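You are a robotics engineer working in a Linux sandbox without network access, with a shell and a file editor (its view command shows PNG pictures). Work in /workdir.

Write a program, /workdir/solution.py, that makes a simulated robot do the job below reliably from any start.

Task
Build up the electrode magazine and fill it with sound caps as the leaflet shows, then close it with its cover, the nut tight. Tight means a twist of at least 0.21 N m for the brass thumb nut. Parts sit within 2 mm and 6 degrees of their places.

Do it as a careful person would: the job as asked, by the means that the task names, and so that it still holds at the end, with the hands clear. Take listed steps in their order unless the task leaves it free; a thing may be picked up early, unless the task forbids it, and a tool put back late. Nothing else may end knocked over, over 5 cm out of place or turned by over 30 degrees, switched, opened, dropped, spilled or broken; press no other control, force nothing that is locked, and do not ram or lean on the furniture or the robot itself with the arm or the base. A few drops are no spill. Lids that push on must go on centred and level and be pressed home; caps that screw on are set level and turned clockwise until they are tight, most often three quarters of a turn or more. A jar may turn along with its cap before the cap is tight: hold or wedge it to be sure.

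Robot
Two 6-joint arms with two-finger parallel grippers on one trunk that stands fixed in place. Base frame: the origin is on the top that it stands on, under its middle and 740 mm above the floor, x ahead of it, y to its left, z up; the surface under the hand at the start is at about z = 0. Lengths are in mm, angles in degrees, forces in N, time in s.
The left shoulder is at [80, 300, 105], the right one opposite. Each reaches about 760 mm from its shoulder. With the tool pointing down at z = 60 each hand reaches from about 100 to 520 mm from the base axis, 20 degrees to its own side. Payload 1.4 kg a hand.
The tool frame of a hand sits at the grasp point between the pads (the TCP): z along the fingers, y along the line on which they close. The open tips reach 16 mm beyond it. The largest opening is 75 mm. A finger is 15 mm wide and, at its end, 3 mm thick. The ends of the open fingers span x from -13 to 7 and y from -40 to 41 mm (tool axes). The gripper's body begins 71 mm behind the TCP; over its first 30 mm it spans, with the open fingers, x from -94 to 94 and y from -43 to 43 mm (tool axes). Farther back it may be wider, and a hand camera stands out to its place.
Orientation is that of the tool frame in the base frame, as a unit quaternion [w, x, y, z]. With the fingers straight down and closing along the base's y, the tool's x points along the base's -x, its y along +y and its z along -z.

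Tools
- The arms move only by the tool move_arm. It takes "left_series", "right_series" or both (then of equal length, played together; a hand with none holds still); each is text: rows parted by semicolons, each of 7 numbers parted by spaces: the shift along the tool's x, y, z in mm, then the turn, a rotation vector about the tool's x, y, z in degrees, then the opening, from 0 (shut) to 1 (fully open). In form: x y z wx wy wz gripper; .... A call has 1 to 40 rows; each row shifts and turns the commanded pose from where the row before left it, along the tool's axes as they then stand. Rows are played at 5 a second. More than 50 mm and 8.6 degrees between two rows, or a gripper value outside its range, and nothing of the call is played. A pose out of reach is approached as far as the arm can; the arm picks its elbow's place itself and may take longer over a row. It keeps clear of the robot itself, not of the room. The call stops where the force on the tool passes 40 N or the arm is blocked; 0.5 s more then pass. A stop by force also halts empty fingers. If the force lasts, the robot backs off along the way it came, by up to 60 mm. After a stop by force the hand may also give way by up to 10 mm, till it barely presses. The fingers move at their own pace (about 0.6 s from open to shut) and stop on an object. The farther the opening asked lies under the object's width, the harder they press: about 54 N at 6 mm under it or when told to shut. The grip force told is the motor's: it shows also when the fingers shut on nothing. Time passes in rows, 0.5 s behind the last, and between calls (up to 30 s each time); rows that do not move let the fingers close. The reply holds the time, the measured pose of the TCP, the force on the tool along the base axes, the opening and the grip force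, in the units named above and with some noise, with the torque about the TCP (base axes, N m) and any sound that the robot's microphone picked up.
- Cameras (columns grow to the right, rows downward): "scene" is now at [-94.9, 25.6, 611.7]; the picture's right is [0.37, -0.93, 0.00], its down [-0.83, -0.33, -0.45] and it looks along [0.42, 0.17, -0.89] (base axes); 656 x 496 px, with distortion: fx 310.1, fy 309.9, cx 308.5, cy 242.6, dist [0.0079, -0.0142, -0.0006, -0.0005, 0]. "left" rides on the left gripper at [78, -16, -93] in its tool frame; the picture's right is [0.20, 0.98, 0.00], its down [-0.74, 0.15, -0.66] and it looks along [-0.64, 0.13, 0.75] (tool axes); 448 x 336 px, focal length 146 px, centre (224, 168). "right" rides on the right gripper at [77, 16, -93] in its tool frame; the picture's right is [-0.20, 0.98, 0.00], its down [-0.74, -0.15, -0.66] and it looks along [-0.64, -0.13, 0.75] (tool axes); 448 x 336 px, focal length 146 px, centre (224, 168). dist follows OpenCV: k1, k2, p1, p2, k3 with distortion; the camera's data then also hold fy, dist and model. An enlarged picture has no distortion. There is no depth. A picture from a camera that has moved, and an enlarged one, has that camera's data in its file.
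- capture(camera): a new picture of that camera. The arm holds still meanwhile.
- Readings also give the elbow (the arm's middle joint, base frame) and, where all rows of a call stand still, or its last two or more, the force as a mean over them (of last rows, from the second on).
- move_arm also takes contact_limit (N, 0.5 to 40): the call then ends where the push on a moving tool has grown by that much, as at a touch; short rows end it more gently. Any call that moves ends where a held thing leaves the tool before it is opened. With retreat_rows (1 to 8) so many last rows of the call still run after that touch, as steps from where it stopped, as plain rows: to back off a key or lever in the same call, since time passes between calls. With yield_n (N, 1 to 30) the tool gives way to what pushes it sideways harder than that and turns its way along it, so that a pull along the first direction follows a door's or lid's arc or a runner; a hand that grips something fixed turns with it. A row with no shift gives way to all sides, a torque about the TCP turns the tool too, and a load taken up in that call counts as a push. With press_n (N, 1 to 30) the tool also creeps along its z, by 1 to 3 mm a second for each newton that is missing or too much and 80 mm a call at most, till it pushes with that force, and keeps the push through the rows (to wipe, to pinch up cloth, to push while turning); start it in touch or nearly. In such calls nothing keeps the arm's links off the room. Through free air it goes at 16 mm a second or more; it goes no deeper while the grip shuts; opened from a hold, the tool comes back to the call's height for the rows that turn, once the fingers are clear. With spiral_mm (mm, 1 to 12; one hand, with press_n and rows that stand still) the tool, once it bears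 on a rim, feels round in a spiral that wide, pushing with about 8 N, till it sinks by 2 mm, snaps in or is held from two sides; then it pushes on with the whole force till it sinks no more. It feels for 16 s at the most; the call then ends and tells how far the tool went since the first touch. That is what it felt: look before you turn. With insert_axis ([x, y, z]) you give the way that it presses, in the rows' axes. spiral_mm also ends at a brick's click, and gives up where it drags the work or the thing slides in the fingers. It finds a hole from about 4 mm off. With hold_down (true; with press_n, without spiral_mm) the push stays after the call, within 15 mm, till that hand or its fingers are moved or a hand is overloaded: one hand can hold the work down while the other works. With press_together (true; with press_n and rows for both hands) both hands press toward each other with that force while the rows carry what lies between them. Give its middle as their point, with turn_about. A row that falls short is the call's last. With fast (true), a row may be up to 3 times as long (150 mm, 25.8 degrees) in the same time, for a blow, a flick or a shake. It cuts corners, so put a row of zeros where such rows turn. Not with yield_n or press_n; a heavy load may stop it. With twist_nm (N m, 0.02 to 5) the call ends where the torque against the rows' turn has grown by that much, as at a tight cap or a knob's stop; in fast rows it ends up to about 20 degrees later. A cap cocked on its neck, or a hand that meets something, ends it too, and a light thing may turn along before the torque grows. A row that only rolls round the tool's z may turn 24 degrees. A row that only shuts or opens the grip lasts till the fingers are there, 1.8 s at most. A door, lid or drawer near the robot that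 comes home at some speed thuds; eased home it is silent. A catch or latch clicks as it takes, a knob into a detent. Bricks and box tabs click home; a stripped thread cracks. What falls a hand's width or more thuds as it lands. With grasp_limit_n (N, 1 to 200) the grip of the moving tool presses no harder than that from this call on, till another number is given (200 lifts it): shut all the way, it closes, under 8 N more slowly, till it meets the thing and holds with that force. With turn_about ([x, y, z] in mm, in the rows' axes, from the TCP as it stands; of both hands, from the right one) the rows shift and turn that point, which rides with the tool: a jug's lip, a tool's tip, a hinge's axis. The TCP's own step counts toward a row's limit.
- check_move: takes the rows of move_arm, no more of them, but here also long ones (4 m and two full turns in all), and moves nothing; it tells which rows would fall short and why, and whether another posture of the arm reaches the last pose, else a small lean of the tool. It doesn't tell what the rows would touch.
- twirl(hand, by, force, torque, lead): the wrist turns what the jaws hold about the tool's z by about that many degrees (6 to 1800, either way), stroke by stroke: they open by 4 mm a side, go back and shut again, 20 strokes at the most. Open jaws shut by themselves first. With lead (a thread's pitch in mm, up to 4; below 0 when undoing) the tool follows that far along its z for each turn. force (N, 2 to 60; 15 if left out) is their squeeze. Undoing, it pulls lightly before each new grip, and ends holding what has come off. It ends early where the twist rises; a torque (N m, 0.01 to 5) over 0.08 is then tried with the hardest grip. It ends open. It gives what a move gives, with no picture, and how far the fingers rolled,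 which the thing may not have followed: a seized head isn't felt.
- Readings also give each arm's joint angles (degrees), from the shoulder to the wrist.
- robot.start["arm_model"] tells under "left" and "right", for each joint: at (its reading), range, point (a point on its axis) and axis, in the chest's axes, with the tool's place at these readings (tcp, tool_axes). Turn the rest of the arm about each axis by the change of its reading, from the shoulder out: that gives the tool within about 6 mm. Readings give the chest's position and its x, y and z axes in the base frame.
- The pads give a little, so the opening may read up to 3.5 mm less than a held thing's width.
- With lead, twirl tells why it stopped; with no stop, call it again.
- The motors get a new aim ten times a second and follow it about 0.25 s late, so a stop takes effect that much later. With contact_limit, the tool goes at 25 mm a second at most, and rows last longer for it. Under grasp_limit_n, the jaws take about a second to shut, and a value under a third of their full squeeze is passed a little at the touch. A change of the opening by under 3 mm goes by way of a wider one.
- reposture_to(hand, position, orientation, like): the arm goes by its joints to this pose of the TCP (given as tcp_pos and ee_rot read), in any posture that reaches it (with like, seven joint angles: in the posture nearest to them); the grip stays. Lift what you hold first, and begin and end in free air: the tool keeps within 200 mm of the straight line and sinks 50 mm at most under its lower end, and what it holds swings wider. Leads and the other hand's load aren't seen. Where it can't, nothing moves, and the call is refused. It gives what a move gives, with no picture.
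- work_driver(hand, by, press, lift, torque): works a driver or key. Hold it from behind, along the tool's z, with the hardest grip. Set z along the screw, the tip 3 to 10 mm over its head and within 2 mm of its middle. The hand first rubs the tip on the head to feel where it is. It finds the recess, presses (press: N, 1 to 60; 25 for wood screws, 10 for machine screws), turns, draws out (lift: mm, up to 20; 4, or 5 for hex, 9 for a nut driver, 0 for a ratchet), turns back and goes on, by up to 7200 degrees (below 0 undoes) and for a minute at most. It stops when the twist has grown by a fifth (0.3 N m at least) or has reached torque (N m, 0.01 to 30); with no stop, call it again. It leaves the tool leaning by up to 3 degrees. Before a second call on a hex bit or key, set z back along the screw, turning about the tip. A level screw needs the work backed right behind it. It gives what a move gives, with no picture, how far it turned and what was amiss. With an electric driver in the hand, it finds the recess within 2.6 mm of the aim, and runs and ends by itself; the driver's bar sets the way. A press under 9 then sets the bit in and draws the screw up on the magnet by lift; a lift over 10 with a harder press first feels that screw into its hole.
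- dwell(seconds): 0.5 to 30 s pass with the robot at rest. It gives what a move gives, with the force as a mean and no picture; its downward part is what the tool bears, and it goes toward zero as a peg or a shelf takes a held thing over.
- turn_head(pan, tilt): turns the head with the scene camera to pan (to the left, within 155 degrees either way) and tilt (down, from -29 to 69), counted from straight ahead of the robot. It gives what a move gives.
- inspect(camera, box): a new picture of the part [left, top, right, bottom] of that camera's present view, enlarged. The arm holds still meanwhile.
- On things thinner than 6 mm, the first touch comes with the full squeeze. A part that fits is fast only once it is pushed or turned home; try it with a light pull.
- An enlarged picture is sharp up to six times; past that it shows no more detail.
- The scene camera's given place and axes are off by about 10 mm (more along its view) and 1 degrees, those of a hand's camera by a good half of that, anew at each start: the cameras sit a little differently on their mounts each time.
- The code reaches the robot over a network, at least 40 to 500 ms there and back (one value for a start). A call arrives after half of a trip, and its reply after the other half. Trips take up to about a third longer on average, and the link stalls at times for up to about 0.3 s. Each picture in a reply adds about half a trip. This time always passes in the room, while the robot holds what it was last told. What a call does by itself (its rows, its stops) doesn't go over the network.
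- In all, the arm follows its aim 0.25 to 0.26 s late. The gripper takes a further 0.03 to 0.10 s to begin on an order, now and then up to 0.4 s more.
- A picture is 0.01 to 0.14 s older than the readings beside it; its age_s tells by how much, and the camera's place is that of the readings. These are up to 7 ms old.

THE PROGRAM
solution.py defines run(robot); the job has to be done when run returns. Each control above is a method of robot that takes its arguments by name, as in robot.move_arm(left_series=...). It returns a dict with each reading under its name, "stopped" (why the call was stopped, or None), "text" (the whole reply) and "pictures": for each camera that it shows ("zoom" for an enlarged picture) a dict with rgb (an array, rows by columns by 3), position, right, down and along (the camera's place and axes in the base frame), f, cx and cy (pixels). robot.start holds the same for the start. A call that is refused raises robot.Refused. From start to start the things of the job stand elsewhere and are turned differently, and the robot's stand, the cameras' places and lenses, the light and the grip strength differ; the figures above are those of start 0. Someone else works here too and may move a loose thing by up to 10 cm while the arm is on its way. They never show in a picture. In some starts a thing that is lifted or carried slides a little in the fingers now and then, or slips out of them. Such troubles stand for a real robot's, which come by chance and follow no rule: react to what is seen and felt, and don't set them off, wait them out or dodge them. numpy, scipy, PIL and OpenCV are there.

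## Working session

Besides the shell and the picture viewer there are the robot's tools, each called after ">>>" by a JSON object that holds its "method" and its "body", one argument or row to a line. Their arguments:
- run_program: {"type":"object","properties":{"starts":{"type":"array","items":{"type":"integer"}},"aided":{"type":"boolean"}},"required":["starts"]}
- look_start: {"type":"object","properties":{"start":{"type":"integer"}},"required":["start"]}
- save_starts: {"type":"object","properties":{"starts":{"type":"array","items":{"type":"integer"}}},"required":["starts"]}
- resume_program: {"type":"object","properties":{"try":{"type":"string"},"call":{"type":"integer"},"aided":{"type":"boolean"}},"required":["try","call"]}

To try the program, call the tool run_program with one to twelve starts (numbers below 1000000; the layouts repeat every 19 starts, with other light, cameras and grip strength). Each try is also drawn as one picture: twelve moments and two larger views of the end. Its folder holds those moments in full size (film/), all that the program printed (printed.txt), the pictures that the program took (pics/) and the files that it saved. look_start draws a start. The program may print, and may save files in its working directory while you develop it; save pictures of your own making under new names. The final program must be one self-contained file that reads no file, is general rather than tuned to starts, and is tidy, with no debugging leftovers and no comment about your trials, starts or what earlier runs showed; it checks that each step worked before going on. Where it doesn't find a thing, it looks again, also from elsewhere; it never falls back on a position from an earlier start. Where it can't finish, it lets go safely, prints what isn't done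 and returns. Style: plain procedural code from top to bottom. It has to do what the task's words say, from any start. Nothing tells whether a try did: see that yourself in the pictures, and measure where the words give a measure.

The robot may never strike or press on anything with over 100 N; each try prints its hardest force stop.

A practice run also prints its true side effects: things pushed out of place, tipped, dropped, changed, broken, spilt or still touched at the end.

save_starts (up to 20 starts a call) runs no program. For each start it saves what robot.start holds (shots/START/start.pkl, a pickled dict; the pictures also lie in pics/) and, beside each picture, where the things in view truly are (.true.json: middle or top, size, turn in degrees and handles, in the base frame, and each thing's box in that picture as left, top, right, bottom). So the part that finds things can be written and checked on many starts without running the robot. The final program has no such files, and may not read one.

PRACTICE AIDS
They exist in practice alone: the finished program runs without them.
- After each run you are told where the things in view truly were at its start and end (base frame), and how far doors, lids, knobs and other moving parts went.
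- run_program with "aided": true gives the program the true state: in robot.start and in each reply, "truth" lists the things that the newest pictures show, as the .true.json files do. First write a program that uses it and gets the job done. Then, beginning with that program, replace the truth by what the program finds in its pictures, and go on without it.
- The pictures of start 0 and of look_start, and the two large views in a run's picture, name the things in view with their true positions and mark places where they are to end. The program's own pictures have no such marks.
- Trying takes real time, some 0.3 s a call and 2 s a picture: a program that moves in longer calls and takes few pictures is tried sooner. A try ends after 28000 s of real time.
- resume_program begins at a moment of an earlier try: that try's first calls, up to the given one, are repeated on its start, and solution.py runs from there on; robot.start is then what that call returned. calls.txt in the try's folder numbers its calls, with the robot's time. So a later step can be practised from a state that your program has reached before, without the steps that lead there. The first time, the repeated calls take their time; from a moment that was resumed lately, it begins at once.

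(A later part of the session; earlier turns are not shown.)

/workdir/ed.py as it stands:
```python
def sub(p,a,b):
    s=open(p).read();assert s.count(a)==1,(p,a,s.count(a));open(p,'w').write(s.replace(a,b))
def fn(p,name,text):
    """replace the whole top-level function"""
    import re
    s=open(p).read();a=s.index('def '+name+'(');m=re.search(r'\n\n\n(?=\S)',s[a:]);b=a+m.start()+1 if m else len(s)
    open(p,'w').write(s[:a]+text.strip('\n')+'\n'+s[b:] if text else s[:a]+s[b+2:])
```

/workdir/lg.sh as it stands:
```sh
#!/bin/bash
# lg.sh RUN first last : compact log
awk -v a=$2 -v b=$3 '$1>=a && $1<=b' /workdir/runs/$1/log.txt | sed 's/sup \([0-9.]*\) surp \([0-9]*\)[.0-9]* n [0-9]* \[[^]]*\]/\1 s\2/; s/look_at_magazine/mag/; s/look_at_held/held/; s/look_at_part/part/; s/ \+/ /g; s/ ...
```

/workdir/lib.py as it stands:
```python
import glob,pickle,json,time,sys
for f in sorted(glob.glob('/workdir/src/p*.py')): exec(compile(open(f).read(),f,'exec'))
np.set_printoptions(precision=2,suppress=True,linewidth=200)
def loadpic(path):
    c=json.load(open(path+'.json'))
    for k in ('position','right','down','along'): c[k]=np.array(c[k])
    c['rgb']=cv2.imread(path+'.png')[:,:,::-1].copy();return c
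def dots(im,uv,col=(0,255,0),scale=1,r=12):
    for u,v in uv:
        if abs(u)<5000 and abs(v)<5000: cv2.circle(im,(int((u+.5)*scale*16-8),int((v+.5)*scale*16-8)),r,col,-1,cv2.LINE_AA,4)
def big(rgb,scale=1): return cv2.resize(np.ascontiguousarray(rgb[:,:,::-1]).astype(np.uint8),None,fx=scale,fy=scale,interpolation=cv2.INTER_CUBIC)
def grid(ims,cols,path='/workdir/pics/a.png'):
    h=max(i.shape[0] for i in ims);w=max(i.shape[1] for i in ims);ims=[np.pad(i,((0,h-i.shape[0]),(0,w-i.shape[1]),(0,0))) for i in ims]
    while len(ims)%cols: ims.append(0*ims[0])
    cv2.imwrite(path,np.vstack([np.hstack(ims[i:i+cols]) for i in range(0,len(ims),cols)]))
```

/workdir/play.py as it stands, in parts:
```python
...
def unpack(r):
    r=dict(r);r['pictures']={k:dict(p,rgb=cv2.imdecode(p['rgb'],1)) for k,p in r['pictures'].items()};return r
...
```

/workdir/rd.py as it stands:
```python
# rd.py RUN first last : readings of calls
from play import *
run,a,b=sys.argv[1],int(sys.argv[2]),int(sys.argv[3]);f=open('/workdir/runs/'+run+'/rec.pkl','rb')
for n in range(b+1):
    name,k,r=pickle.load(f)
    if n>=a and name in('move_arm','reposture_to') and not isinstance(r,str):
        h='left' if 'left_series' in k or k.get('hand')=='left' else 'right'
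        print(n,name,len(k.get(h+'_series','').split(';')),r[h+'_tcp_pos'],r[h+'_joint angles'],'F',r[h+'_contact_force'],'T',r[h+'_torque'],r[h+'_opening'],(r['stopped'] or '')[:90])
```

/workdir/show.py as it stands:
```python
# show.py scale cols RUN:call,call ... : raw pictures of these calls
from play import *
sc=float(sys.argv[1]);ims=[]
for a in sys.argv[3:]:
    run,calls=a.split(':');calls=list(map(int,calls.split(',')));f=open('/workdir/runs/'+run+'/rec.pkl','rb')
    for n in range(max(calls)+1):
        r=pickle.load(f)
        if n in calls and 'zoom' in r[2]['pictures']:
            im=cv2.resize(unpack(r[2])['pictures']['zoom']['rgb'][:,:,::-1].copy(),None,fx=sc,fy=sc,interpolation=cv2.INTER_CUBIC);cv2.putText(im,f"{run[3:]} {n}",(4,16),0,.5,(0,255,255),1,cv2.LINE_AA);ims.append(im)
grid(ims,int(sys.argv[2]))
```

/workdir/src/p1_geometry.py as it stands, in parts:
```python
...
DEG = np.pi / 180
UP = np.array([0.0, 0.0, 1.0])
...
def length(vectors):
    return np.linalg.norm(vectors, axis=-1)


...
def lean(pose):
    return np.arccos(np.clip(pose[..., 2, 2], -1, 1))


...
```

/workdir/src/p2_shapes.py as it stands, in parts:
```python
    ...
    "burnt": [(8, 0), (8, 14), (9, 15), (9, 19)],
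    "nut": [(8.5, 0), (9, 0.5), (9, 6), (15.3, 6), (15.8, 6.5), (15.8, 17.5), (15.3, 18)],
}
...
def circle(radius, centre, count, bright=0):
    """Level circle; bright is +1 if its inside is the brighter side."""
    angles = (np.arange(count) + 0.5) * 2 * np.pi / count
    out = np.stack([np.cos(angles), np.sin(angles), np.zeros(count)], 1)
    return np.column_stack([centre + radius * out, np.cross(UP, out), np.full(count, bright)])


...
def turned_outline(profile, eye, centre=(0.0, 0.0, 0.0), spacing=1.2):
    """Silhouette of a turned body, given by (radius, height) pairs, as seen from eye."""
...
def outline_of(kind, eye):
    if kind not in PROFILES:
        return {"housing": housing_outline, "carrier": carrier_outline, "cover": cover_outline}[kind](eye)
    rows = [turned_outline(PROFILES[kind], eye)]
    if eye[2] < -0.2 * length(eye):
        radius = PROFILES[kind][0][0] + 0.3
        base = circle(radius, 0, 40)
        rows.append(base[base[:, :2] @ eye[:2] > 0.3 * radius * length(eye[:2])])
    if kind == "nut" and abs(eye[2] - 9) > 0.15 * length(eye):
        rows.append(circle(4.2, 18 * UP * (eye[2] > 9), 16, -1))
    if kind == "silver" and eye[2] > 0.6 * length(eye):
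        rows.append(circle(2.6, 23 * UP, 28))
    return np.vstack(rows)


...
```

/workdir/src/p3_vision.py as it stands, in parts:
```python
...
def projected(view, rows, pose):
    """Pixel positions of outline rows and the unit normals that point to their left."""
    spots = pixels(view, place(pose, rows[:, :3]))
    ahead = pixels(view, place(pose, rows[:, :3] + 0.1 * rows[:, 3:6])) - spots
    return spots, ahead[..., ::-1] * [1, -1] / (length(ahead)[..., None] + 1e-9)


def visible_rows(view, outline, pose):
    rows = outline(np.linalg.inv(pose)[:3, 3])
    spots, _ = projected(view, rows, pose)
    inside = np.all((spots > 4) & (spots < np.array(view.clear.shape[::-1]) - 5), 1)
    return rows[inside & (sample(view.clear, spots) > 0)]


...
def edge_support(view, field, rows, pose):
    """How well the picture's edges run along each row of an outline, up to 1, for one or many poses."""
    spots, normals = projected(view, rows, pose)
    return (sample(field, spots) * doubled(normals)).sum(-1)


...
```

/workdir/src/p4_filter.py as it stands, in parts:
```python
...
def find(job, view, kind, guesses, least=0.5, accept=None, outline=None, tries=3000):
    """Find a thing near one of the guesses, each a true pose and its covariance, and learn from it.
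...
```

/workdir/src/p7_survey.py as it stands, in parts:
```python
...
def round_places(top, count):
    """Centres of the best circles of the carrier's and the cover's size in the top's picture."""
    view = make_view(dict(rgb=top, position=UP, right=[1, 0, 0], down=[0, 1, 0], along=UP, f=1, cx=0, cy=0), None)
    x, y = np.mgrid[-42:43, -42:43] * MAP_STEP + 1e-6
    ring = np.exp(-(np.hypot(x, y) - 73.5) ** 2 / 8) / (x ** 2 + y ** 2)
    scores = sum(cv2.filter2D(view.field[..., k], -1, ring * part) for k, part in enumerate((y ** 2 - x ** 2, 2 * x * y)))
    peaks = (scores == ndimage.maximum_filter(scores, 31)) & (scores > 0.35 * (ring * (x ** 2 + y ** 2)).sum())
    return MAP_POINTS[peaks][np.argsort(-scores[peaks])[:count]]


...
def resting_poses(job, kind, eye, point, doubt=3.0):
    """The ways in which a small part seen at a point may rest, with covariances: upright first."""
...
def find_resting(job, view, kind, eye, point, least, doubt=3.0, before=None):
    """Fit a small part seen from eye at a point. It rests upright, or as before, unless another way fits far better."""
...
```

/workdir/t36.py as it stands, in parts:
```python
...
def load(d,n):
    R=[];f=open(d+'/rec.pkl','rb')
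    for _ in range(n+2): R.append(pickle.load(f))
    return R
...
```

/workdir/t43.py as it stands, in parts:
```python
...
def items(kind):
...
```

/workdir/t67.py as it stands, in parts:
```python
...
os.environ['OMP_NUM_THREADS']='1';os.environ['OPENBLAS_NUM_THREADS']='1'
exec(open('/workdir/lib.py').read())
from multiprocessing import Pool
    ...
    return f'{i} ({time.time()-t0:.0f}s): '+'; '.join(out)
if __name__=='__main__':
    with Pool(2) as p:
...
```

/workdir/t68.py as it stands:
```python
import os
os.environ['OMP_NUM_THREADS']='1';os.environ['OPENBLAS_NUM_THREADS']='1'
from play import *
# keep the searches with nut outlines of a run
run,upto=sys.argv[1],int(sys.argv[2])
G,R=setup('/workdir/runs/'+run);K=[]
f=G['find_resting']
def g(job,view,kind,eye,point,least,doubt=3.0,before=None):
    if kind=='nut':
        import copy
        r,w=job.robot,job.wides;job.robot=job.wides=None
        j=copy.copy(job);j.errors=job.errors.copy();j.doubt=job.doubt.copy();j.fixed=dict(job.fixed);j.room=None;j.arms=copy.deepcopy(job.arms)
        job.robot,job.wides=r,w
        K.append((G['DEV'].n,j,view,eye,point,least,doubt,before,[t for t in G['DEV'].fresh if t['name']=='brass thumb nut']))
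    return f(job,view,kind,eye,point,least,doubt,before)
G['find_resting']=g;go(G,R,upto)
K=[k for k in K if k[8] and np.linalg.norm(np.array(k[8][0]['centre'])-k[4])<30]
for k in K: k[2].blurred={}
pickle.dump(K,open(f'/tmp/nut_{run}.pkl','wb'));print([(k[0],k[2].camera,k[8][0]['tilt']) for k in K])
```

```bash
cd /workdir && ./lg.sh 032_start48 640 1049 200 | grep -v "turn_hand\|aim ->" | awk '$1<660 || $1>775' | grep -v "mag ->\|held ->\|lower\|move_tool" | head -90
```

```text
 642 731.0 line_up left
 654 746.5 line_up -> True
 658 749.7 turn_nut left
 778 949.5 start_thread -> False
 778 949.5 seat_part -> False
 778 949.5 set_down left
 785 963.8 let_go left
 787 967.1 let_go -> True
 787 967.1 set_down -> True
 788 974.5 survey
 810 980.5 survey -> True housing [372. 139.9 -0. ] nut [283 325 9] 0.59; burnt [179 -34 15] 0.57; burnt [282 0 15] 0.57; silver [ 263 -455 8] L 0.38
 810 980.5 plan_grasp -> nut [283.2 325. 9. ] lean 0.00 left tilt 0.00 q [ 12.6 3.4 125.5 53.6 0.2 -41.3]
 810 980.5 approach left
 814 1000.5 part -> none nut [283.2 325. 9. ] lean 0.00 true [286, 325, 9] tilt 180
 816 1002.6 part -> 0.50 s15 nut [290.4 327.9 9. ] lean 0.00 true [286, 325, 9] tilt 180
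 818 1004.9 part -> 0.44 s3 nut [290. 328.1 8.9] lean 0.00 true [286, 325, 9] tilt 180
 820 1006.6 part -> 0.43 s1 nut [290.1 328.5 8.7] lean 0.00 true [286, 325, 9] tilt 180
 824 1010.9 part -> 0.38 s1 nut [288.9 327.4 8.6] lean 0.00 true [286, 325, 9] tilt 180
 824 1010.9 approach -> there
 824 1010.9 grip left
 827 1014.5 grip -> True
 827 1014.5 seat_part left
 827 1014.5 start_thread left
 827 1014.5 line_up left
 837 1022.7 line_up -> True
 842 1027.1 turn_nut left
 853 1055.3 turn_nut -> True
 856 1057.3 line_up left
 870 1075.7 line_up -> True
 874 1079.1 turn_nut left
 885 1107.5 turn_nut -> True
 888 1109.5 line_up left
 898 1122.4 line_up -> True
 903 1126.8 turn_nut left
 914 1154.9 turn_nut -> True
 917 1156.9 line_up left
 928 1172.3 line_up -> True
 933 1176.4 turn_nut left
 944 1204.8 turn_nut -> True
 947 1206.6 line_up left
 956 1218.3 line_up -> True
 961 1223.1 turn_nut left
 972 1251.5 turn_nut -> True
 975 1253.3 start_thread -> False
 975 1253.3 seat_part -> False
 975 1253.3 set_down left
 982 1268.0 let_go left
 984 1271.2 let_go -> True
 984 1271.2 set_down -> True
 985 1278.9 survey
1007 1285.0 survey -> True housing [372. 139.9 -0. ] nut [403 397 9] 0.67; burnt [282 0 15] 0.60; burnt [179 -34 15] 0.54
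1007 1285.0 plan_grasp -> nut [403.3 396.7 9. ] lean 0.00 left tilt 0.00 q [ 21.6 23. 101.1 58.5 0.1 -91.7]
1007 1285.0 approach left
1011 1305.0 part -> 0.37 s1 nut [406.8 399.7 9. ] lean 180.00 true [406, 397, 9] tilt 180
1011 1305.0 approach -> moved
1011 1305.0 plan_grasp -> nut [406.8 399.7 9. ] lean 180.00 left tilt 46.00 q [ 28.4 10.4 125.1 21.3 39.6 55.6]
1011 1305.0 approach left
1015 1311.9 part -> none nut [406.8 399.7 9. ] lean 180.00 true [406, 397, 9] tilt 180
1017 1313.9 part -> 0.41 s4 nut [409.7 402.2 9. ] lean 0.00 true [406, 397, 9] tilt 180
1017 1313.9 approach -> moved
1017 1313.9 plan_grasp -> nut [409.7 402.2 9. ] lean 0.00 left tilt 0.00 q [ 22. 24.8 99.2 59.1 0. -91.7]
1017 1313.9 approach left
1021 1320.9 part -> none nut [409.7 402.2 9. ] lean 0.00 true [406, 397, 9] tilt 180
1023 1322.9 part -> 0.41 s0 nut [406.7 399.2 9. ] lean 180.00 true [406, 397, 9] tilt 180
1023 1322.9 approach -> moved
1023 1322.9 plan_grasp -> nut [406.7 399.2 9. ] lean 180.00 left tilt 46.00 q [ 28.3 10.4 125.1 21.4 39.6 55.6]
1023 1322.9 approach left
1027 1329.9 part -> 0.35 s1 nut [406.9 400.7 9. ] lean 180.00 true [406, 397, 9] tilt 180
1029 1332.2 part -> 0.41 s0 nut [406.5 401.2 9.1] lean 180.00 true [406, 397, 9] tilt 180
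1031 1333.8 part -> 0.49 s0 nut [406.2 401.5 9.2] lean 180.00 true [406, 397, 9] tilt 180
1037 1340.7 part -> 0.50 s1 nut [406.7 401.5 9.2] lean 180.00 true [406, 397, 9] tilt 180
1037 1340.7 approach -> there
1037 1340.7 grip left
1040 1344.2 grip -> True
1040 1344.2 seat_part left
1040 1344.2 set_down left
1047 1355.2 let_go left
1048 1356.4 let_go -> False
1048 1356.4 set_down -> False
1048 1356.4 seat_part -> False
1048 1356.4 NOTE skip nut
1049 1363.0 END 2267.42
```

```bash
cd /workdir && sed -i 's/return f(job,view,kind,eye,point,least,doubt,before)/return f(job,view,kind,eye,point,least,doubt,*[before][:before is not None])/' t68.py && (python3 t68.py 031_start10 900 > /tmp/o1 2>&1 &) ; cat > t69.py <<'E'
exec(open('/workdir/lib.py').read())
import copy
def trial(k,which):
    n,j,view,eye,point,least,doubt,before,tr=k
    j=copy.copy(j);j.errors=j.errors.copy();j.doubt=j.doubt.copy();j.fixed=dict(j.fixed)
    if not hasattr(j,'edges'): j.edges=np.full(j.floor.shape,99.)
    g=resting_poses(j,'nut',eye,point,doubt);g=[g[which]]
    return find(j,view,'nut',g,0.05,tries=int(100*doubt)*5)
def dr(view,fit,txt,sc=.8):
    im=big(view.image*np.where(view.clear[...,None]>0,1,.7),sc)
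    if fit:
        rows=visible_rows(view,lambda e:outline_of('nut',e),fit.pose);s=edge_support(view,view.field,rows,fit.pose);uv=projected(view,rows,fit.pose)[0]
        dots(im,uv[s>.4],(0,255,0),sc,16);dots(im,uv[s<=.4],(0,0,255),sc,16)
    cv2.putText(im,txt+(f' {fit.support:.2f}' if fit else ''),(4,16),0,.5,(0,255,255),1,cv2.LINE_AA);return im
if __name__=='__main__':
    K=pickle.load(open('/tmp/nut_032_start48.pkl','rb'));ims=[]
    for k in K:
        if k[0] in (532,568,574,580,816,1027):
            for w in (0,-1): ims.append(dr(k[2],trial(k,w),f'{k[0]} {"up" if w==0 else "inv"}'))
    grid(ims,4)
E
python3 t69.py
```

```text
(no output)
```

View /workdir/pics/a.png

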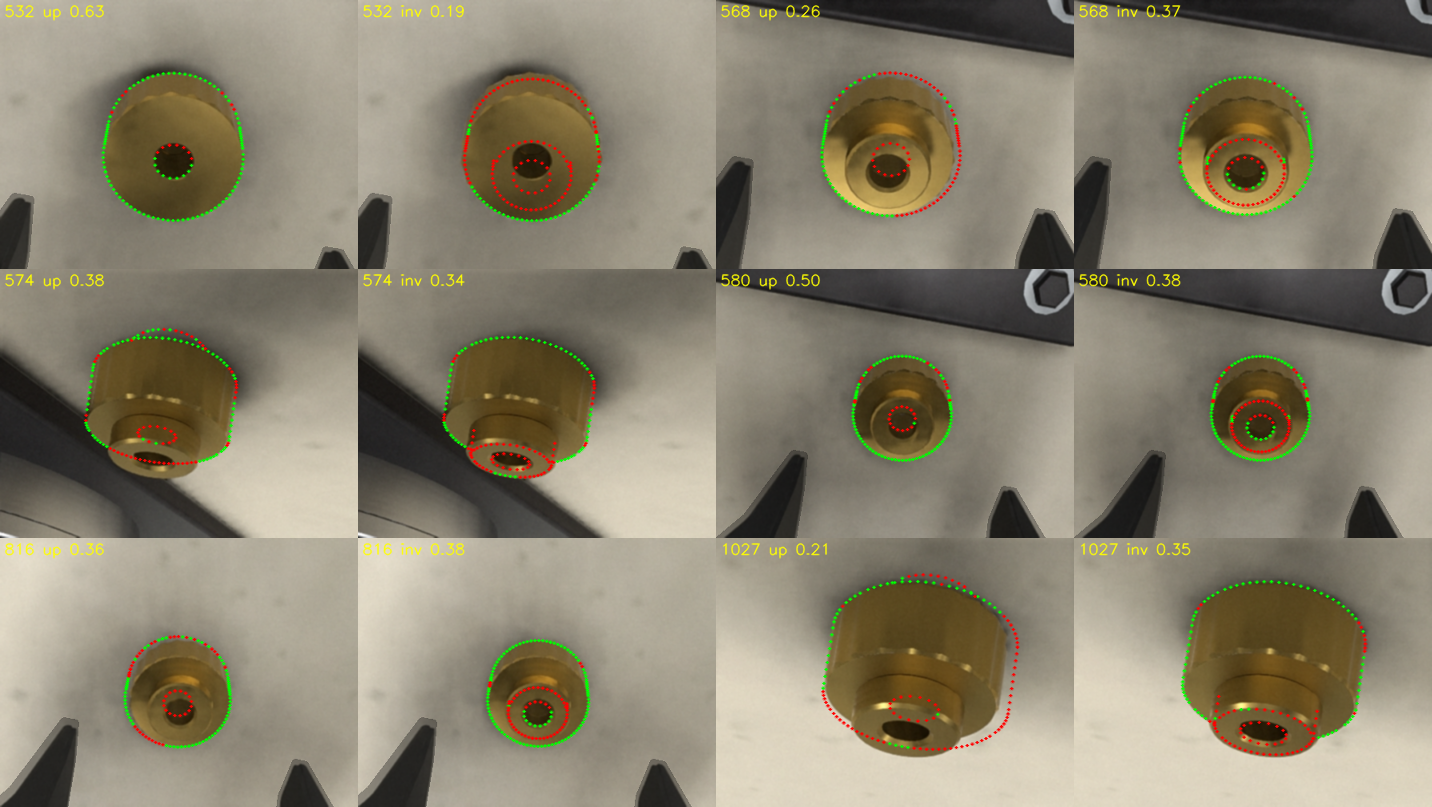

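```bash
cd /workdir && sleep 60; cat /tmp/o1; cat > t70.py <<'E'
exec(open('/workdir/t69.py').read().split("if __name__")[0])
K=pickle.load(open('/tmp/nut_032_start48.pkl','rb'))
if os.path.exists('/tmp/nut_031_start10.pkl'): K+=pickle.load(open('/tmp/nut_031_start10.pkl','rb'))
def make(rb,ch,hb,b0,b1,rw=15.8):
    prof=[(rb-ch,0),(rb,ch),(rb,hb),(rw-.5,hb),(rw,hb+.5),(rw,17.5),(rw-.5,18)]
    def o(kind,eye):
        rows=[turned_outline(prof,eye)]
        if abs(eye[2]-9)>.15*length(eye): rows.append(circle(b1 if eye[2]>9 else b0,18*UP*(eye[2]>9),24,-1))
        return np.vstack(rows)
    return o
base=dict(rb=10,ch=.6,hb=6,b0=4.2,b1=4.2,rw=15.8)
H=[k for k in K if k[2].camera!='scene']
for name,vals in (('rb',(9.5,9.8,10,10.3,10.6)),('ch',(.3,.6,1)),('hb',(5.5,6,6.5,7)),('b0',(3.7,4,4.3,4.6,5)),('b1',(4,4.2,4.5,4.8))):
    S=[]
    for v in vals:
        outline_of=make(**dict(base,**{name:v}))
        ks=[k for k in H if (k[8][0]['tilt']<5)==(name=='b1')][:8]
        S.append(np.mean([(lambda f:f.support if f else 0)(trial(k,0 if name=='b1' else -1)) for k in ks]))
    base[name]=vals[int(np.argmax(S))];print(name,vals,np.round(S,3))
E
sed -i '1s/^/import os\n/' t70.py; time python3 t70.py
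```

```text
Not done: the nut is not tight.
[(29, 'scene', 0), (558, 'scene', 180), (588, 'scene', 180), (594, 'left', 180), (671, 'scene', 180), (677, 'left', 180)]
rb (9.5, 9.8, 10, 10.3, 10.6) [0.43 0.46 0.49 0.43 0.35]
ch (0.3, 0.6, 1) [0.48 0.49 0.46]
hb (5.5, 6, 6.5, 7) [0.42 0.49 0.46 0.4 ]
b0 (3.7, 4, 4.3, 4.6, 5) [0.49 0.49 0.49 0.49 0.49]
b1 (4, 4.2, 4.5, 4.8) [0.55 0.62 0.65 0.56]
real	0m13.467s
user	0m12.457s
sys	0m1.154s
```

```bash
cd /workdir && cat > e3.py <<'E'
from ed import *
p='src/p2_shapes.py'
sub(p,'"nut": [(8.5, 0), (9, 0.5), (9, 6), (15.3, 6)','"nut": [(9.4, 0), (10, 0.6), (10, 6), (15.3, 6)')
sub(p,'''    if eye[2] < -0.2 * length(eye):
        radius''','''    if kind != "nut" and eye[2] < -0.2 * length(eye):
        radius''')
sub(p,"rows.append(circle(4.2, 18 * UP * (eye[2] > 9), 16, -1))","rows.append(circle(4.4, 18 * UP * (eye[2] > 9), 30, -1))")
E
python3 e3.py; cat > t71.py <<'E'
import os
exec(open('/workdir/t69.py').read().split("if __name__")[0])
for f in sorted(glob.glob('/tmp/nut_0*.pkl')):
  for k in pickle.load(open(f,'rb')):
    a,b=trial(k,0),trial(k,-1)
    n,j,view,eye,point,least,doubt,before,tr=k
    if not hasattr(j,'edges'): j.edges=np.full(j.floor.shape,99.)
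    r=find_resting(j,view,'nut',eye,point,least,doubt,before)
    print(f[9:-4],n,view.camera,'true',tr[0]['tilt'],'up %.2f inv %.2f'%(a.support if a else 0,b.support if b else 0),'before',None if before is None else round(lean(before)/DEG),'->',r and (round(lean(r.found)/DEG),round(r.support,2)))
E
python3 t71.py
```

```text
031_start10 29 scene true 0 up 0.74 inv 0.53 before None -> (0, np.float64(0.74))
031_start10 558 scene true 180 up 0.62 inv 0.58 before None -> (0, np.float64(0.62))
031_start10 588 scene true 180 up 0.62 inv 0.59 before None -> (0, np.float64(0.62))
031_start10 594 left true 180 up 0.51 inv 0.55 before None -> (0, np.float64(0.5))
031_start10 671 scene true 180 up 0.62 inv 0.58 before None -> (0, np.float64(0.62))
031_start10 677 left true 180 up 0.55 inv 0.55 before None -> (0, np.float64(0.55))
032_start48 29 scene true 0 up 0.75 inv 0.53 before None -> (0, np.float64(0.75))
032_start48 532 left true 0 up 0.67 inv 0.17 before 0 -> (0, np.float64(0.67))
032_start48 564 scene true 180 up 0.64 inv 0.56 before None -> (0, np.float64(0.64))
032_start48 568 left true 180 up 0.28 inv 0.53 before 0 -> (180, np.float64(0.53))
032_start48 572 left true 180 up 0.15 inv 0.49 before 180 -> (180, np.float64(0.49))
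032_start48 574 left true 180 up 0.33 inv 0.52 before 180 -> (180, np.float64(0.52))
032_start48 578 left true 180 up 0.27 inv 0.47 before 0 -> (180, np.float64(0.47))
032_start48 580 left true 180 up 0.45 inv 0.51 before 0 -> (180, np.float64(0.51))
032_start48 810 scene true 180 up 0.52 inv 0.49 before None -> (0, np.float64(0.52))
032_start48 814 left true 180 up 0.25 inv 0.40 before 0 -> (180, np.float64(0.4))
032_start48 816 left true 180 up 0.43 inv 0.44 before 0 -> (0, np.float64(0.44))
032_start48 1007 scene true 180 up 0.61 inv 0.58 before None -> (0, np.float64(0.61))
032_start48 1011 left true 180 up 0.30 inv 0.43 before 0 -> (180, np.float64(0.43))
032_start48 1015 left true 180 up 0.18 inv 0.52 before 180 -> (180, np.float64(0.52))
032_start48 1017 left true 180 up 0.35 inv 0.54 before 180 -> (180, np.float64(0.53))
032_start48 1021 left true 180 up 0.31 inv 0.44 before 0 -> (180, np.float64(0.44))
032_start48 1023 left true 180 up 0.32 inv 0.51 before 0 -> (180, np.float64(0.51))
032_start48 1027 left true 180 up 0.16 inv 0.52 before 180 -> (180, np.float64(0.52))
```

```bash
cd /workdir && ./lg.sh 032_start48 1037 1049 200; python3 rd.py 032_start48 1040 1049; (for r in 032_start19 032_start21 032_start33; do python3 t68.py $r 800; done > /tmp/o1 2>&1 &); (for r in 032_start25 032_start37 032_start30; do python3 t68.py $r 800; done > /tmp/o2 2>&1 &)
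```

```text
1037 1340.7 part -> 0.50 s1 nut [406.7 401.5 9.2] lean 180.00 true [406, 397, 9] tilt 180
1037 1340.7 approach -> there
1037 1340.7 grip left
1039 1344.2 move_tool -> True [12 45] miss [-0.3 -1. 0.7]
1040 1344.2 held -> 0.48 s0 rel [ 160. -208.4 64.3] lean 179.83 open 30.20 true [406, 396, 55] tilt 180
1040 1344.2 grip -> True
1040 1344.2 seat_part left
1040 1344.2 set_down left
1043 1348.9 held -> 0.47 s0 rel [190.9 -80.2 58.7] lean 99.82 open 30.20 true [289, 322, 55] tilt 100
1044 1350.9 move_tool -> True [20 8 2] miss [ 0.6 -0.1 2.3]
1047 1355.2 lower -> 4.21
1047 1355.2 let_go left
1048 1356.4 move_tool -> False [12 25 45] miss [ 0. 0. -45.]
1048 1356.4 let_go -> False
1048 1356.4 set_down -> False
1048 1356.4 seat_part -> False
1048 1356.4 NOTE skip nut
1049 1363.0 END 2267.42
1042 move_arm 18 [294.4, 324.4, 71.8] [-24.7, 27.5, 0.0, 99.1, 85.2, 70.0, 27.1] F [-7.0, -2.8, -2.5] T [0.0, -0.17, -0.05] 30.2 
1044 move_arm 6 [289.7, 320.3, 33.9] [-24.6, 32.1, 0.0, 103.4, 78.7, 69.4, 27.1] F [-0.1, 0.8, 1.8] T [0.02, 0.16, -0.04] 30.2 
1045 move_arm 4 [287.7, 318.6, 33.7] [-24.7, 32.9, 0.0, 103.4, 79.4, 69.1, 27.1] F [-2.9, -0.3, 3.4] T [0.12, -0.15, -0.05] 30.2 
1046 move_arm 4 [285.5, 316.8, 33.4] [-24.8, 33.8, 0.0, 103.3, 80.3, 68.6, 27.1] F [-4.4, -1.8, 3.5] T [0.1, -0.11, -0.06] 30.2 
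1047 move_arm 4 [283.1, 314.5, 33.0] [-24.8, 34.9, 0.0, 103.3, 81.2, 68.1, 27.1] F [-3.6, -0.4, 4.3] T [0.08, -0.09, -0.04] 30.2 
1048 move_arm 2 [282.7, 314.2, 32.4] [-24.9, 35.2, 0.0, 103.3, 81.2, 68.1, 27.1] F [-3.1, -1.0, 3.6] T [0.29, -0.26, -0.05] 40.1 
1049 move_arm 30 [-228.9, 554.9, 149.8] [-138.4, 24.6, 0.0, 68.0, 75.2, 90.0, -1.7] F [6.0, -5.7, -4.1] T [-0.01, -0.06, -0.11] 40.1 
```

```bash
cd /workdir && ./lg.sh 032_start23 285 306 200;  ./lg.sh 032_start23 330 351 200; ./lg.sh 032_start23 425 470 200 | head -32; python3 rd.py 032_start23 297 304
```

```text
 285 324.2 move_tool -> True [12 25 45] miss [-1.6 -1.2 -0.4]
 285 324.2 let_go -> True
 286 324.2 is_seen_seated -> 0.44 s0 copper true [450, -163, 35] tilt 0
 286 324.2 seat_part -> True
 286 324.2 plan_grasp -> copper [ 764.3 -166. 11. ] lean 0.00 none
 286 324.2 plan_drag -> right tilt 66.00 q [ 9.6 73. 37.6 6.8 -0.7 37.3]
 286 324.2 approach right
 290 328.9 part -> 0.70 s1 copper [ 767.3 -166.6 11. ] lean 0.00 true [768, -151, 11] tilt 0
 291 331.3 move_tool -> True [30 16] miss [0.2 2.7 4.2]
 292 331.3 part -> 0.75 s0 copper [ 768.8 -166.6 11. ] lean 0.00 true [768, -151, 11] tilt 0
 293 333.1 move_tool -> True [6] miss [ 2.6 0.8 10.5]
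 294 333.1 part -> 0.77 s2 copper [ 770.9 -166.9 11. ] lean 0.00 true [768, -151, 11] tilt 0
 294 333.1 aim -> 1.11
 297 338.4 lower -> 2.91
 298 338.4 part -> 0.70 s0 copper [ 770. -166.9 10.9] lean 0.00 true [768, -151, 11] tilt 0
 298 338.4 approach -> there
 298 338.4 draw_nearer right
 303 349.1 part -> none copper [ 681.5 -183.5 10.9] lean 0.00 true [762, -135, 11] tilt 0
 303 349.1 draw_nearer -> False
 304 357.9 survey
 330 382.1 survey -> True housing [ 389.2 -168.6 -0. ] cover [272 175 8] 1.00; copper [ 758 -150 11] 0.85; nut [545 -40 9] 0.80; silver [ 273 -270 11] 0.67; silver [ 669 -466 11] 0.63; silver [648 -92
 330 382.1 plan_grasp -> copper [ 757.6 -150.2 11. ] lean 0.00 none
 330 382.1 plan_drag -> right tilt 64.00 q [11.3 74.2 33.2 12. -0.4 31.5]
 330 382.1 approach right
 334 393.1 part -> 0.54 s17 copper [ 756.8 -149.4 10.9] lean 0.00 true [762, -135, 11] tilt 0
 335 395.6 move_tool -> True [30 16] miss [ 4.7 0.2 21.3]
 336 395.6 part -> none copper [ 756.8 -149.4 10.9] lean 0.00 true [762, -135, 11] tilt 0
 337 395.6 part -> 0.72 s1 copper [ 760.8 -149.7 11. ] lean 0.00 true [762, -135, 11] tilt 0
 338 398.2 move_tool -> True [6] miss [0.2 0.2 7.1]
 339 398.2 part -> 0.73 s3 copper [ 763.9 -149.5 10.9] lean 0.00 true [762, -135, 11] tilt 0
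 341 401.3 aim -> 4.36
 344 406.3 lower -> 4.45
 345 406.3 part -> 0.63 s4 copper [ 763.5 -150.1 11. ] lean 0.00 true [762, -135, 11] tilt 0
 345 406.3 approach -> there
 345 406.3 draw_nearer right
 350 416.4 part -> none copper [ 675.4 -168.9 11. ] lean 0.00 true [751, -126, 11] tilt 0
 350 416.4 draw_nearer -> False
 351 425.2 survey
 426 519.7 survey -> True housing [ 389.2 -168.6 -0. ] cover [272 175 8] 1.00; copper [ 743 -124 11] 0.85; nut [545 -40 9] 0.79; silver [ 273 -270 11] 0.66; silver [ 668 -465 11] 0.65; silver [647 -92
 426 519.7 plan_grasp -> copper [ 742.9 -124.1 11. ] lean 0.00 none
 426 519.7 plan_drag -> right tilt 62.00 q [13.5 72.2 35.5 13.7 -0.5 31.4]
 426 519.7 approach right
 430 530.3 part -> 0.74 s2 copper [ 747.2 -125.2 11. ] lean 0.00 true [747, -109, 11] tilt 0
 431 532.7 move_tool -> True [30 16] miss [0.5 1.5 4.6]
 432 532.7 part -> 0.73 s1 copper [ 748.5 -125.1 11. ] lean 0.00 true [747, -109, 11] tilt 0
 433 534.6 move_tool -> True [6] miss [-0.6 1. 2.1]
 434 534.6 part -> 0.73 s0 copper [ 750.2 -124.6 11. ] lean 0.00 true [747, -109, 11] tilt 0
 438 540.4 aim -> 2.81
 439 542.3 lower -> -2.76
 440 542.3 part -> 0.64 s0 copper [ 749.8 -124.8 11. ] lean 0.00 true [747, -109, 11] tilt 0
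 442 545.8 aim -> 3.78
 442 545.8 lower -> -1.49
 443 545.8 part -> 0.66 s8 copper [ 751.4 -124.5 11.1] lean 0.00 true [747, -109, 11] tilt 0
 443 545.8 approach -> there
 443 545.8 draw_nearer right
 448 557.1 part -> 0.75 s1 copper [ 661.1 -136.4 11. ] lean 0.00 true [663, -122, 11] tilt 0
 448 557.1 draw_nearer -> True
 448 557.1 plan_grasp -> copper [ 661.1 -136.4 11. ] lean 0.00 right tilt 42.00 q [17. 64.3 37.2 39.7 1.8 -3.3]
 448 557.1 approach right
 452 561.7 part -> 0.76 s0 copper [ 661.3 -136. 11. ] lean 0.00 true [663, -122, 11] tilt 0
 453 564.1 move_tool -> True [30 16] miss [ 2.3 0.7 -0.5]
 454 564.1 part -> 0.72 s3 copper [ 662.8 -135.6 11.1] lean 0.00 true [663, -122, 11] tilt 0
 455 565.9 move_tool -> True [6] miss [ 1.1 0.1 -1.2]
 456 565.9 part -> 0.71 s1 copper [ 663.8 -136. 11.2] lean 0.00 true [663, -122, 11] tilt 0
 456 565.9 aim -> 0.50
 457 567.5 lower -> -3.29
 458 567.5 part -> 0.69 s0 copper [ 663.2 -136.2 11.1] lean 0.00 true [663, -122, 11] tilt 0
 459 569.4 aim -> 0.74
 459 569.4 lower -> -2.64
 460 569.4 part -> 0.71 s5 copper [ 663.5 -136. 11.3] lean 0.00 true [663, -122, 11] tilt 0
297 move_arm 4 [771.6, -151.7, 15.9] [9.5, 75.7, 0.0, 31.6, 9.3, 89.2, 37.3] F [-10.5, -2.0, 0.8] T [0.05, 0.02, -0.02] 33.3 
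299 move_arm 2 [772.7, -151.8, 17.9] [9.5, 75.5, 0.0, 32.1, 8.5, 89.2, 37.4] F [-9.4, -1.2, 2.6] T [-0.05, 0.02, 0.0] 0.0 
300 move_arm 26 [682.0, -172.0, 10.0] [8.9, 49.1, 0.0, 85.1, -17.0, 88.7, 37.1] F [11.3, 3.1, -2.2] T [-0.03, 0.16, -0.13] 0.0 
301 move_arm 2 [683.2, -171.0, 14.2] [8.8, 48.8, 0.0, 85.1, -17.5, 88.2, 36.9] F [9.7, 2.7, -2.8] T [0.01, 0.15, -0.12] 38.1 
302 move_arm 6 [688.2, -170.0, 56.6] [8.9, 44.9, 0.0, 85.1, -17.6, 88.3, 37.0] F [2.0, 0.8, -2.9] T [-0.01, -0.06, -0.02] 38.1 
304 move_arm 38 [-227.0, -548.9, 153.6] [-138.4, 23.4, 0.0, 68.9, 75.5, 91.1, -1.7] F [6.0, 5.5, -4.5] T [0.11, -0.13, 0.08] 38.1 
```

```bash
cd /workdir && python3 rd.py 032_start23 290 297; python3 rd.py 032_start23 335 346;  python3 rd.py 032_start23 433 444; python3 show.py 0.8 4 032_start23:294,298,345,443
```

```text
291 move_arm 6 [771.4, -150.3, 33.6] [9.6, 73.3, 0.0, 33.4, 8.7, 89.0, 37.3] F [-14.5, -1.2, 1.1] T [-0.04, -0.15, -0.1] 33.3 
293 move_arm 4 [774.8, -152.8, 30.3] [9.4, 75.2, 0.0, 30.2, 10.0, 89.3, 37.3] F [-12.4, -1.5, 1.3] T [0.08, -0.11, 0.1] 33.3 
295 move_arm 6 [774.4, -151.4, 22.4] [9.5, 76.3, 0.0, 29.6, 10.0, 89.2, 37.4] F [-6.4, -1.5, 1.6] T [0.0, 0.0, 0.01] 33.3 
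296 move_arm 4 [773.2, -151.3, 21.1] [9.5, 75.5, 0.0, 31.3, 9.2, 89.2, 37.3] F [-5.2, -0.8, 2.1] T [-0.02, -0.01, 0.03] 33.3 
297 move_arm 4 [771.6, -151.7, 15.9] [9.5, 75.7, 0.0, 31.6, 9.3, 89.2, 37.3] F [-10.5, -2.0, 0.8] T [0.05, 0.02, -0.02] 33.3 
335 move_arm 7 [764.0, -134.2, 43.6] [11.4, 72.3, 0.0, 31.8, 12.0, 89.8, 31.5] F [0.4, -0.2, 1.6] T [0.01, -0.07, 0.1] 33.0 
338 move_arm 5 [764.4, -136.9, 25.8] [11.1, 75.5, 0.0, 28.2, 14.1, 89.5, 31.2] F [-6.9, -0.6, 1.7] T [0.02, -0.02, -0.12] 33.0 
340 move_arm 2 [768.5, -133.8, 34.0] [11.2, 75.0, 0.0, 29.2, 11.4, 89.0, 31.2] F [0.2, 0.7, -1.0] T [-0.1, 0.14, -0.1] 33.0 
341 move_arm 5 [769.5, -136.4, 33.5] [11.2, 75.3, 0.0, 28.4, 12.1, 90.1, 31.2] F [0.3, 0.2, -0.3] T [0.08, -0.14, 0.17] 33.0 
342 move_arm 7 [765.7, -136.7, 16.6] [11.2, 75.4, 0.0, 31.1, 10.7, 89.9, 31.2] F [-3.0, -0.5, 3.6] T [0.02, 0.12, 0.01] 33.0 
343 move_arm 4 [764.8, -136.2, 16.3] [11.3, 74.9, 0.0, 32.0, 10.3, 89.9, 31.2] F [-0.5, 0.6, 1.7] T [-0.01, 0.15, 0.02] 33.0 
344 move_arm 4 [765.4, -135.0, 15.7] [11.3, 75.7, 0.0, 30.5, 11.1, 89.9, 31.2] F [-2.9, -1.2, 2.4] T [0.05, 0.05, 0.02] 33.0 
346 move_arm 2 [767.7, -134.4, 18.1] [11.4, 76.2, 0.0, 29.6, 10.8, 89.9, 31.2] F [-3.8, -0.1, 2.7] T [0.03, -0.02, 0.03] 0.0 
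433 move_arm 4 [750.9, -111.7, 22.3] [13.2, 74.5, 0.0, 29.4, 16.1, 89.2, 31.2] F [-5.9, -0.3, 2.0] T [0.05, -0.12, -0.11] 33.0 
435 move_arm 2 [754.7, -108.5, 29.6] [13.3, 74.2, 0.0, 29.9, 13.9, 88.6, 31.3] F [-1.4, 0.5, 0.6] T [-0.1, 0.16, -0.09] 33.0 
436 move_arm 5 [751.4, -112.1, 23.6] [13.2, 74.1, 0.0, 30.2, 15.4, 89.5, 31.3] F [-0.7, -0.2, -0.4] T [0.09, -0.17, 0.11] 33.0 
437 move_arm 2 [755.7, -110.8, 28.6] [13.2, 74.6, 0.0, 29.1, 14.4, 89.3, 31.2] F [-0.3, 0.4, 0.6] T [-0.04, 0.15, -0.01] 33.0 
438 move_arm 5 [757.0, -110.5, 30.5] [13.2, 74.9, 0.0, 28.6, 14.3, 89.3, 31.3] F [-0.5, 0.2, 0.2] T [-0.03, -0.03, -0.02] 33.0 
439 move_arm 6 [753.7, -110.9, 11.0] [13.3, 75.7, 0.0, 30.0, 13.7, 89.3, 31.2] F [-4.2, -0.6, 1.8] T [0.04, 0.02, -0.02] 33.0 
441 move_arm 4 [755.1, -111.1, 17.3] [13.2, 75.5, 0.0, 29.5, 13.8, 89.3, 31.2] F [5.7, 0.7, -4.6] T [-0.01, -0.02, -0.04] 33.0 
442 move_arm 5 [751.8, -111.1, 11.7] [13.3, 76.3, 0.0, 28.0, 16.1, 89.3, 31.2] F [-0.5, 0.1, -0.4] T [0.04, -0.1, -0.02] 33.0 
444 move_arm 2 [753.0, -111.7, 15.6] [13.2, 75.5, 0.0, 29.2, 15.0, 89.3, 31.3] F [-0.3, -0.6, -0.4] T [0.02, -0.17, -0.04] 14.4 
```

View /workdir/pics/a.png

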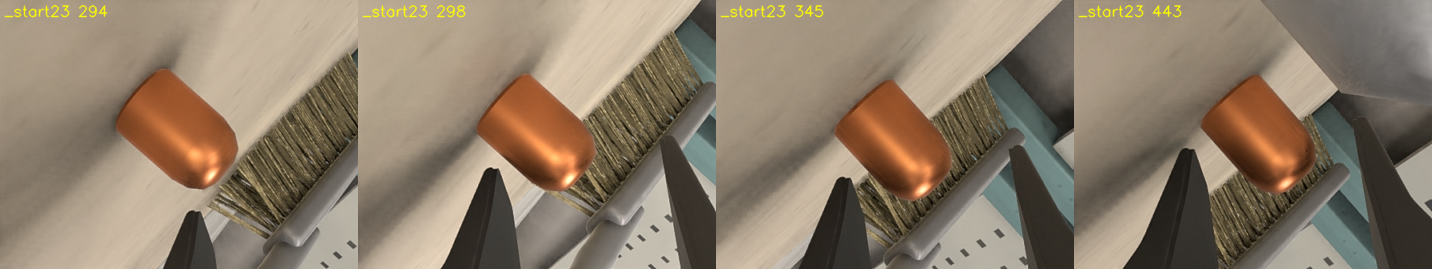

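```bash
cd /workdir && cat > t72.py <<'E'
from play import *
for run in sys.argv[1:]:
    R=load('/workdir/runs/'+run);seen={}
    for n,(name,k,r) in enumerate(R):
        if isinstance(r,str): continue
        for t in r.get('truth') or []:
            if 'copper' in t['name'] and t['centre'][2]<20: seen.setdefault(tuple(np.round(np.array(t['centre'])/4)*4),[]).append((n,k.get('camera')))
    print(run)
    for c,v in seen.items(): print('  ',np.array(c),len(v),v[:6])
E
python3 t72.py 032_start24 025_start5; ./lg.sh 032_start24 296 366 220; cat /tmp/o1 /tmp/o2
```

```text
032_start24
   [ 184. -208.   12.] 168 [(0, None), (1, None), (2, None), (3, None), (4, None), (5, None)]
   [ 328. -552.   16.] 281 [(0, None), (1, None), (2, None), (3, None), (4, None), (5, None)]
   [ 484. -376.   12.] 196 [(0, None), (1, None), (2, None), (3, None), (4, None), (5, None)]
   [ 256. -472.   16.] 254 [(0, None), (1, None), (2, None), (3, None), (4, None), (5, None)]
   [ 504. -132.   12.] 226 [(0, None), (1, None), (2, None), (3, None), (4, None), (5, None)]
   [ 116. -352.   12.] 30 [(6, 'scene'), (19, 'scene'), (22, 'scene'), (23, 'scene'), (33, 'scene'), (47, 'scene')]
   [ 480. -376.   12.] 1 [(196, None)]
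025_start5
   [ 184. -208.   12.] 217 [(0, None), (1, None), (2, None), (3, None), (4, None), (5, None)]
   [ 328. -552.   16.] 4959 [(0, None), (1, None), (2, None), (3, None), (4, None), (5, None)]
   [ 484. -376.   12.] 4433 [(0, None), (1, None), (2, None), (3, None), (4, None), (5, None)]
   [ 256. -472.   16.] 232 [(0, None), (1, None), (2, None), (3, None), (4, None), (5, None)]
   [ 504. -132.   12.] 4959 [(0, None), (1, None), (2, None), (3, None), (4, None), (5, None)]
   [ 116. -352.   12.] 40 [(6, 'scene'), (20, 'scene'), (21, 'scene'), (23, 'scene'), (31, 'scene'), (32, None)]
   [312. -52.  12.] 40 [(221, None), (222, None), (223, None), (224, None), (225, None), (226, 'right')]
   [216. -56.  12.] 11 [(236, None), (237, None), (238, None), (239, None), (240, None), (241, 'right')]
   [148. -84.  12.] 4164 [(251, None), (252, None), (253, None), (254, None), (255, None), (256, 'right')]
   [316. -56.  12.] 17 [(261, None), (3359, None), (3517, None), (3518, None), (3519, None), (3520, None)]
   [240. -56.  12.] 1264 [(266, None), (267, None), (268, None), (269, None), (270, None), (271, 'right')]
   [312. -56.  12.] 1367 [(281, None), (282, None), (283, None), (284, None), (285, None), (286, 'right')]
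   [240. -60.  12.] 215 [(466, None), (560, None), (610, None), (611, None), (612, None), (613, None)]
   [312. -60.  12.] 199 [(1333, None), (1393, None), (2217, None), (2657, None), (2719, None), (2873, None)]
   [316. -60.  12.] 6 [(1457, None), (2749, None), (2843, None), (3495, None), (3531, None), (3631, None)]
   [240. -64.  12.] 1 [(3180, None)]
   [312. -64.  12.] 1 [(3937, None)]
   [316. -64.  12.] 1 [(3971, None)]
   [216. -36.  12.] 312 [(4400, None), (4401, None), (4402, None), (4403, None), (4404, None), (4405, 'right')]
   [144.   8.  12.] 540 [(4419, None), (4420, None), (4421, None), (4422, None), (4423, None), (4424, 'right')]
   [ 468. -380.   12.] 74 [(4433, None), (4434, None), (4435, None), (4436, 'scene'), (4437, 'scene'), (4438, 'scene')]
   [120. -84.  12.] 15 [(4678, None), (4679, None), (4680, None), (4681, None), (4682, None), (4683, 'right')]
   [240.  36.  12.] 262 [(4697, None), (4698, None), (4699, None), (4700, None), (4701, None), (4702, 'right')]
   [120. -88.  12.] 13 [(4716, None), (4717, None), (4718, None), (4719, None), (4720, None), (4721, 'right')]
   [388. -84.  16.] 1 [(4733, None)]
   [384. -80.  12.] 13 [(4734, None), (4735, None), (4736, None), (4737, None), (4738, 'right'), (4739, None)]
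   [388. -84.  12.] 1 [(4747, None)]
 297 355.7 move_tool -> True [12 25 45] miss [0.9 0.4 0.7]
 297 355.7 let_go -> True
 298 355.7 is_seen_seated -> 0.62 s0 copper true [323, -183, 35] tilt 0
 298 355.7 seat_part -> True
 298 355.7 search_with_hands copper
 332 392.7 calibrate left
 336 402.6 find_fingers -> True
 337 402.6 mag -> 0.70 s1
 340 406.3 mag -> 0.66 s1
 343 411.3 mag -> 0.79 s7
 346 416.9 mag -> 0.77 s1
 349 420.8 mag -> 0.78 s2
 352 423.2 mag -> 0.77 s3
 352 423.2 calibrate -> True zero [ 0. 0.7 -0. -1.8 -0.4 -0.3] base [-11.8 6.3 2.1 0.4 -1.1 0.9] mount [ -1.1 -3.2 -11. 0.1 0.5 0.3]
 364 437.2 search_with_hands ->
 366 447.8 survey
[(29, 'scene', 0), (498, 'left', 0), (520, 'left', 0)]
```

```bash
cd /workdir && cat > t73.py <<'E'
from play import *
R=load('/workdir/runs/032_start24');ims=[]
for n,(name,k,r) in enumerate(R[:366]):
    if isinstance(r,str) or 'zoom' not in r['pictures']: continue
    t=[t for t in r.get('truth') or [] if abs(t['centre'][0]-117)<3 and abs(t['centre'][1]+353)<3]
    if t or 298<n<332:
        print(n,k,t and t[0].get('box'))
        im=unpack(r)['pictures']['zoom']['rgb'][:,:,::-1].copy();p=r['pictures']['zoom']
        d=np.array([117,-353,11])-p['position'];u,v=p['cx']+p['f']*(d@p['right'])/(d@p['along']),p['cy']+p['f']*(d@p['down'])/(d@p['along'])
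        cv2.circle(im,(int(u),int(v)),30,(0,255,0),1);cv2.putText(im,str(n),(4,16),0,.6,(0,255,255),1)
        if n in (6,19,22,23) or n>298: ims.append(cv2.resize(im,(448,336)))
grid(ims,4)
E
python3 t73.py
```

```text
6 {'camera': 'scene', 'box': [0, 0, 656, 496]} None
19 {'camera': 'scene', 'box': [159, 244, 472, 481]} None
22 {'camera': 'scene', 'box': [295, 195, 527, 371]} None
23 {'camera': 'scene', 'box': [254, 145, 418, 269]} None
33 {'camera': 'scene', 'box': [290, 182, 399, 264]} None
47 {'camera': 'scene', 'box': [336, 264, 445, 346]} None
301 {'camera': 'right', 'box': [97, 0, 381, 213]} []
304 {'camera': 'right', 'box': [64, 0, 401, 253]} []
305 {'camera': 'right', 'box': [149, 49, 224, 105]} []
308 {'camera': 'right', 'box': [99, 0, 328, 172]} []
309 {'camera': 'right', 'box': [267, 55, 342, 111]} []
310 {'camera': 'right', 'box': [219, 88, 293, 144]} []
311 {'camera': 'right', 'box': [182, 0, 257, 56]} []
312 {'camera': 'right', 'box': [248, 42, 323, 98]} []
313 {'camera': 'right', 'box': [95, 58, 169, 114]} []
314 {'camera': 'right', 'box': [192, 0, 267, 56]} []
315 {'camera': 'right', 'box': [234, 44, 308, 100]} []
318 {'camera': 'right', 'box': [84, 0, 419, 251]} []
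319 {'camera': 'right', 'box': [216, 32, 290, 88]} []
320 {'camera': 'right', 'box': [229, 26, 304, 82]} []
321 {'camera': 'right', 'box': [220, 22, 295, 78]} []
324 {'camera': 'right', 'box': [128, 0, 399, 203]} []
325 {'camera': 'right', 'box': [273, 63, 347, 119]} []
326 {'camera': 'right', 'box': [190, 114, 265, 170]} []
327 {'camera': 'right', 'box': [143, 84, 218, 140]} []
328 {'camera': 'right', 'box': [134, 64, 209, 120]} []
331 {'camera': 'right', 'box': [128, 0, 373, 184]} []
```

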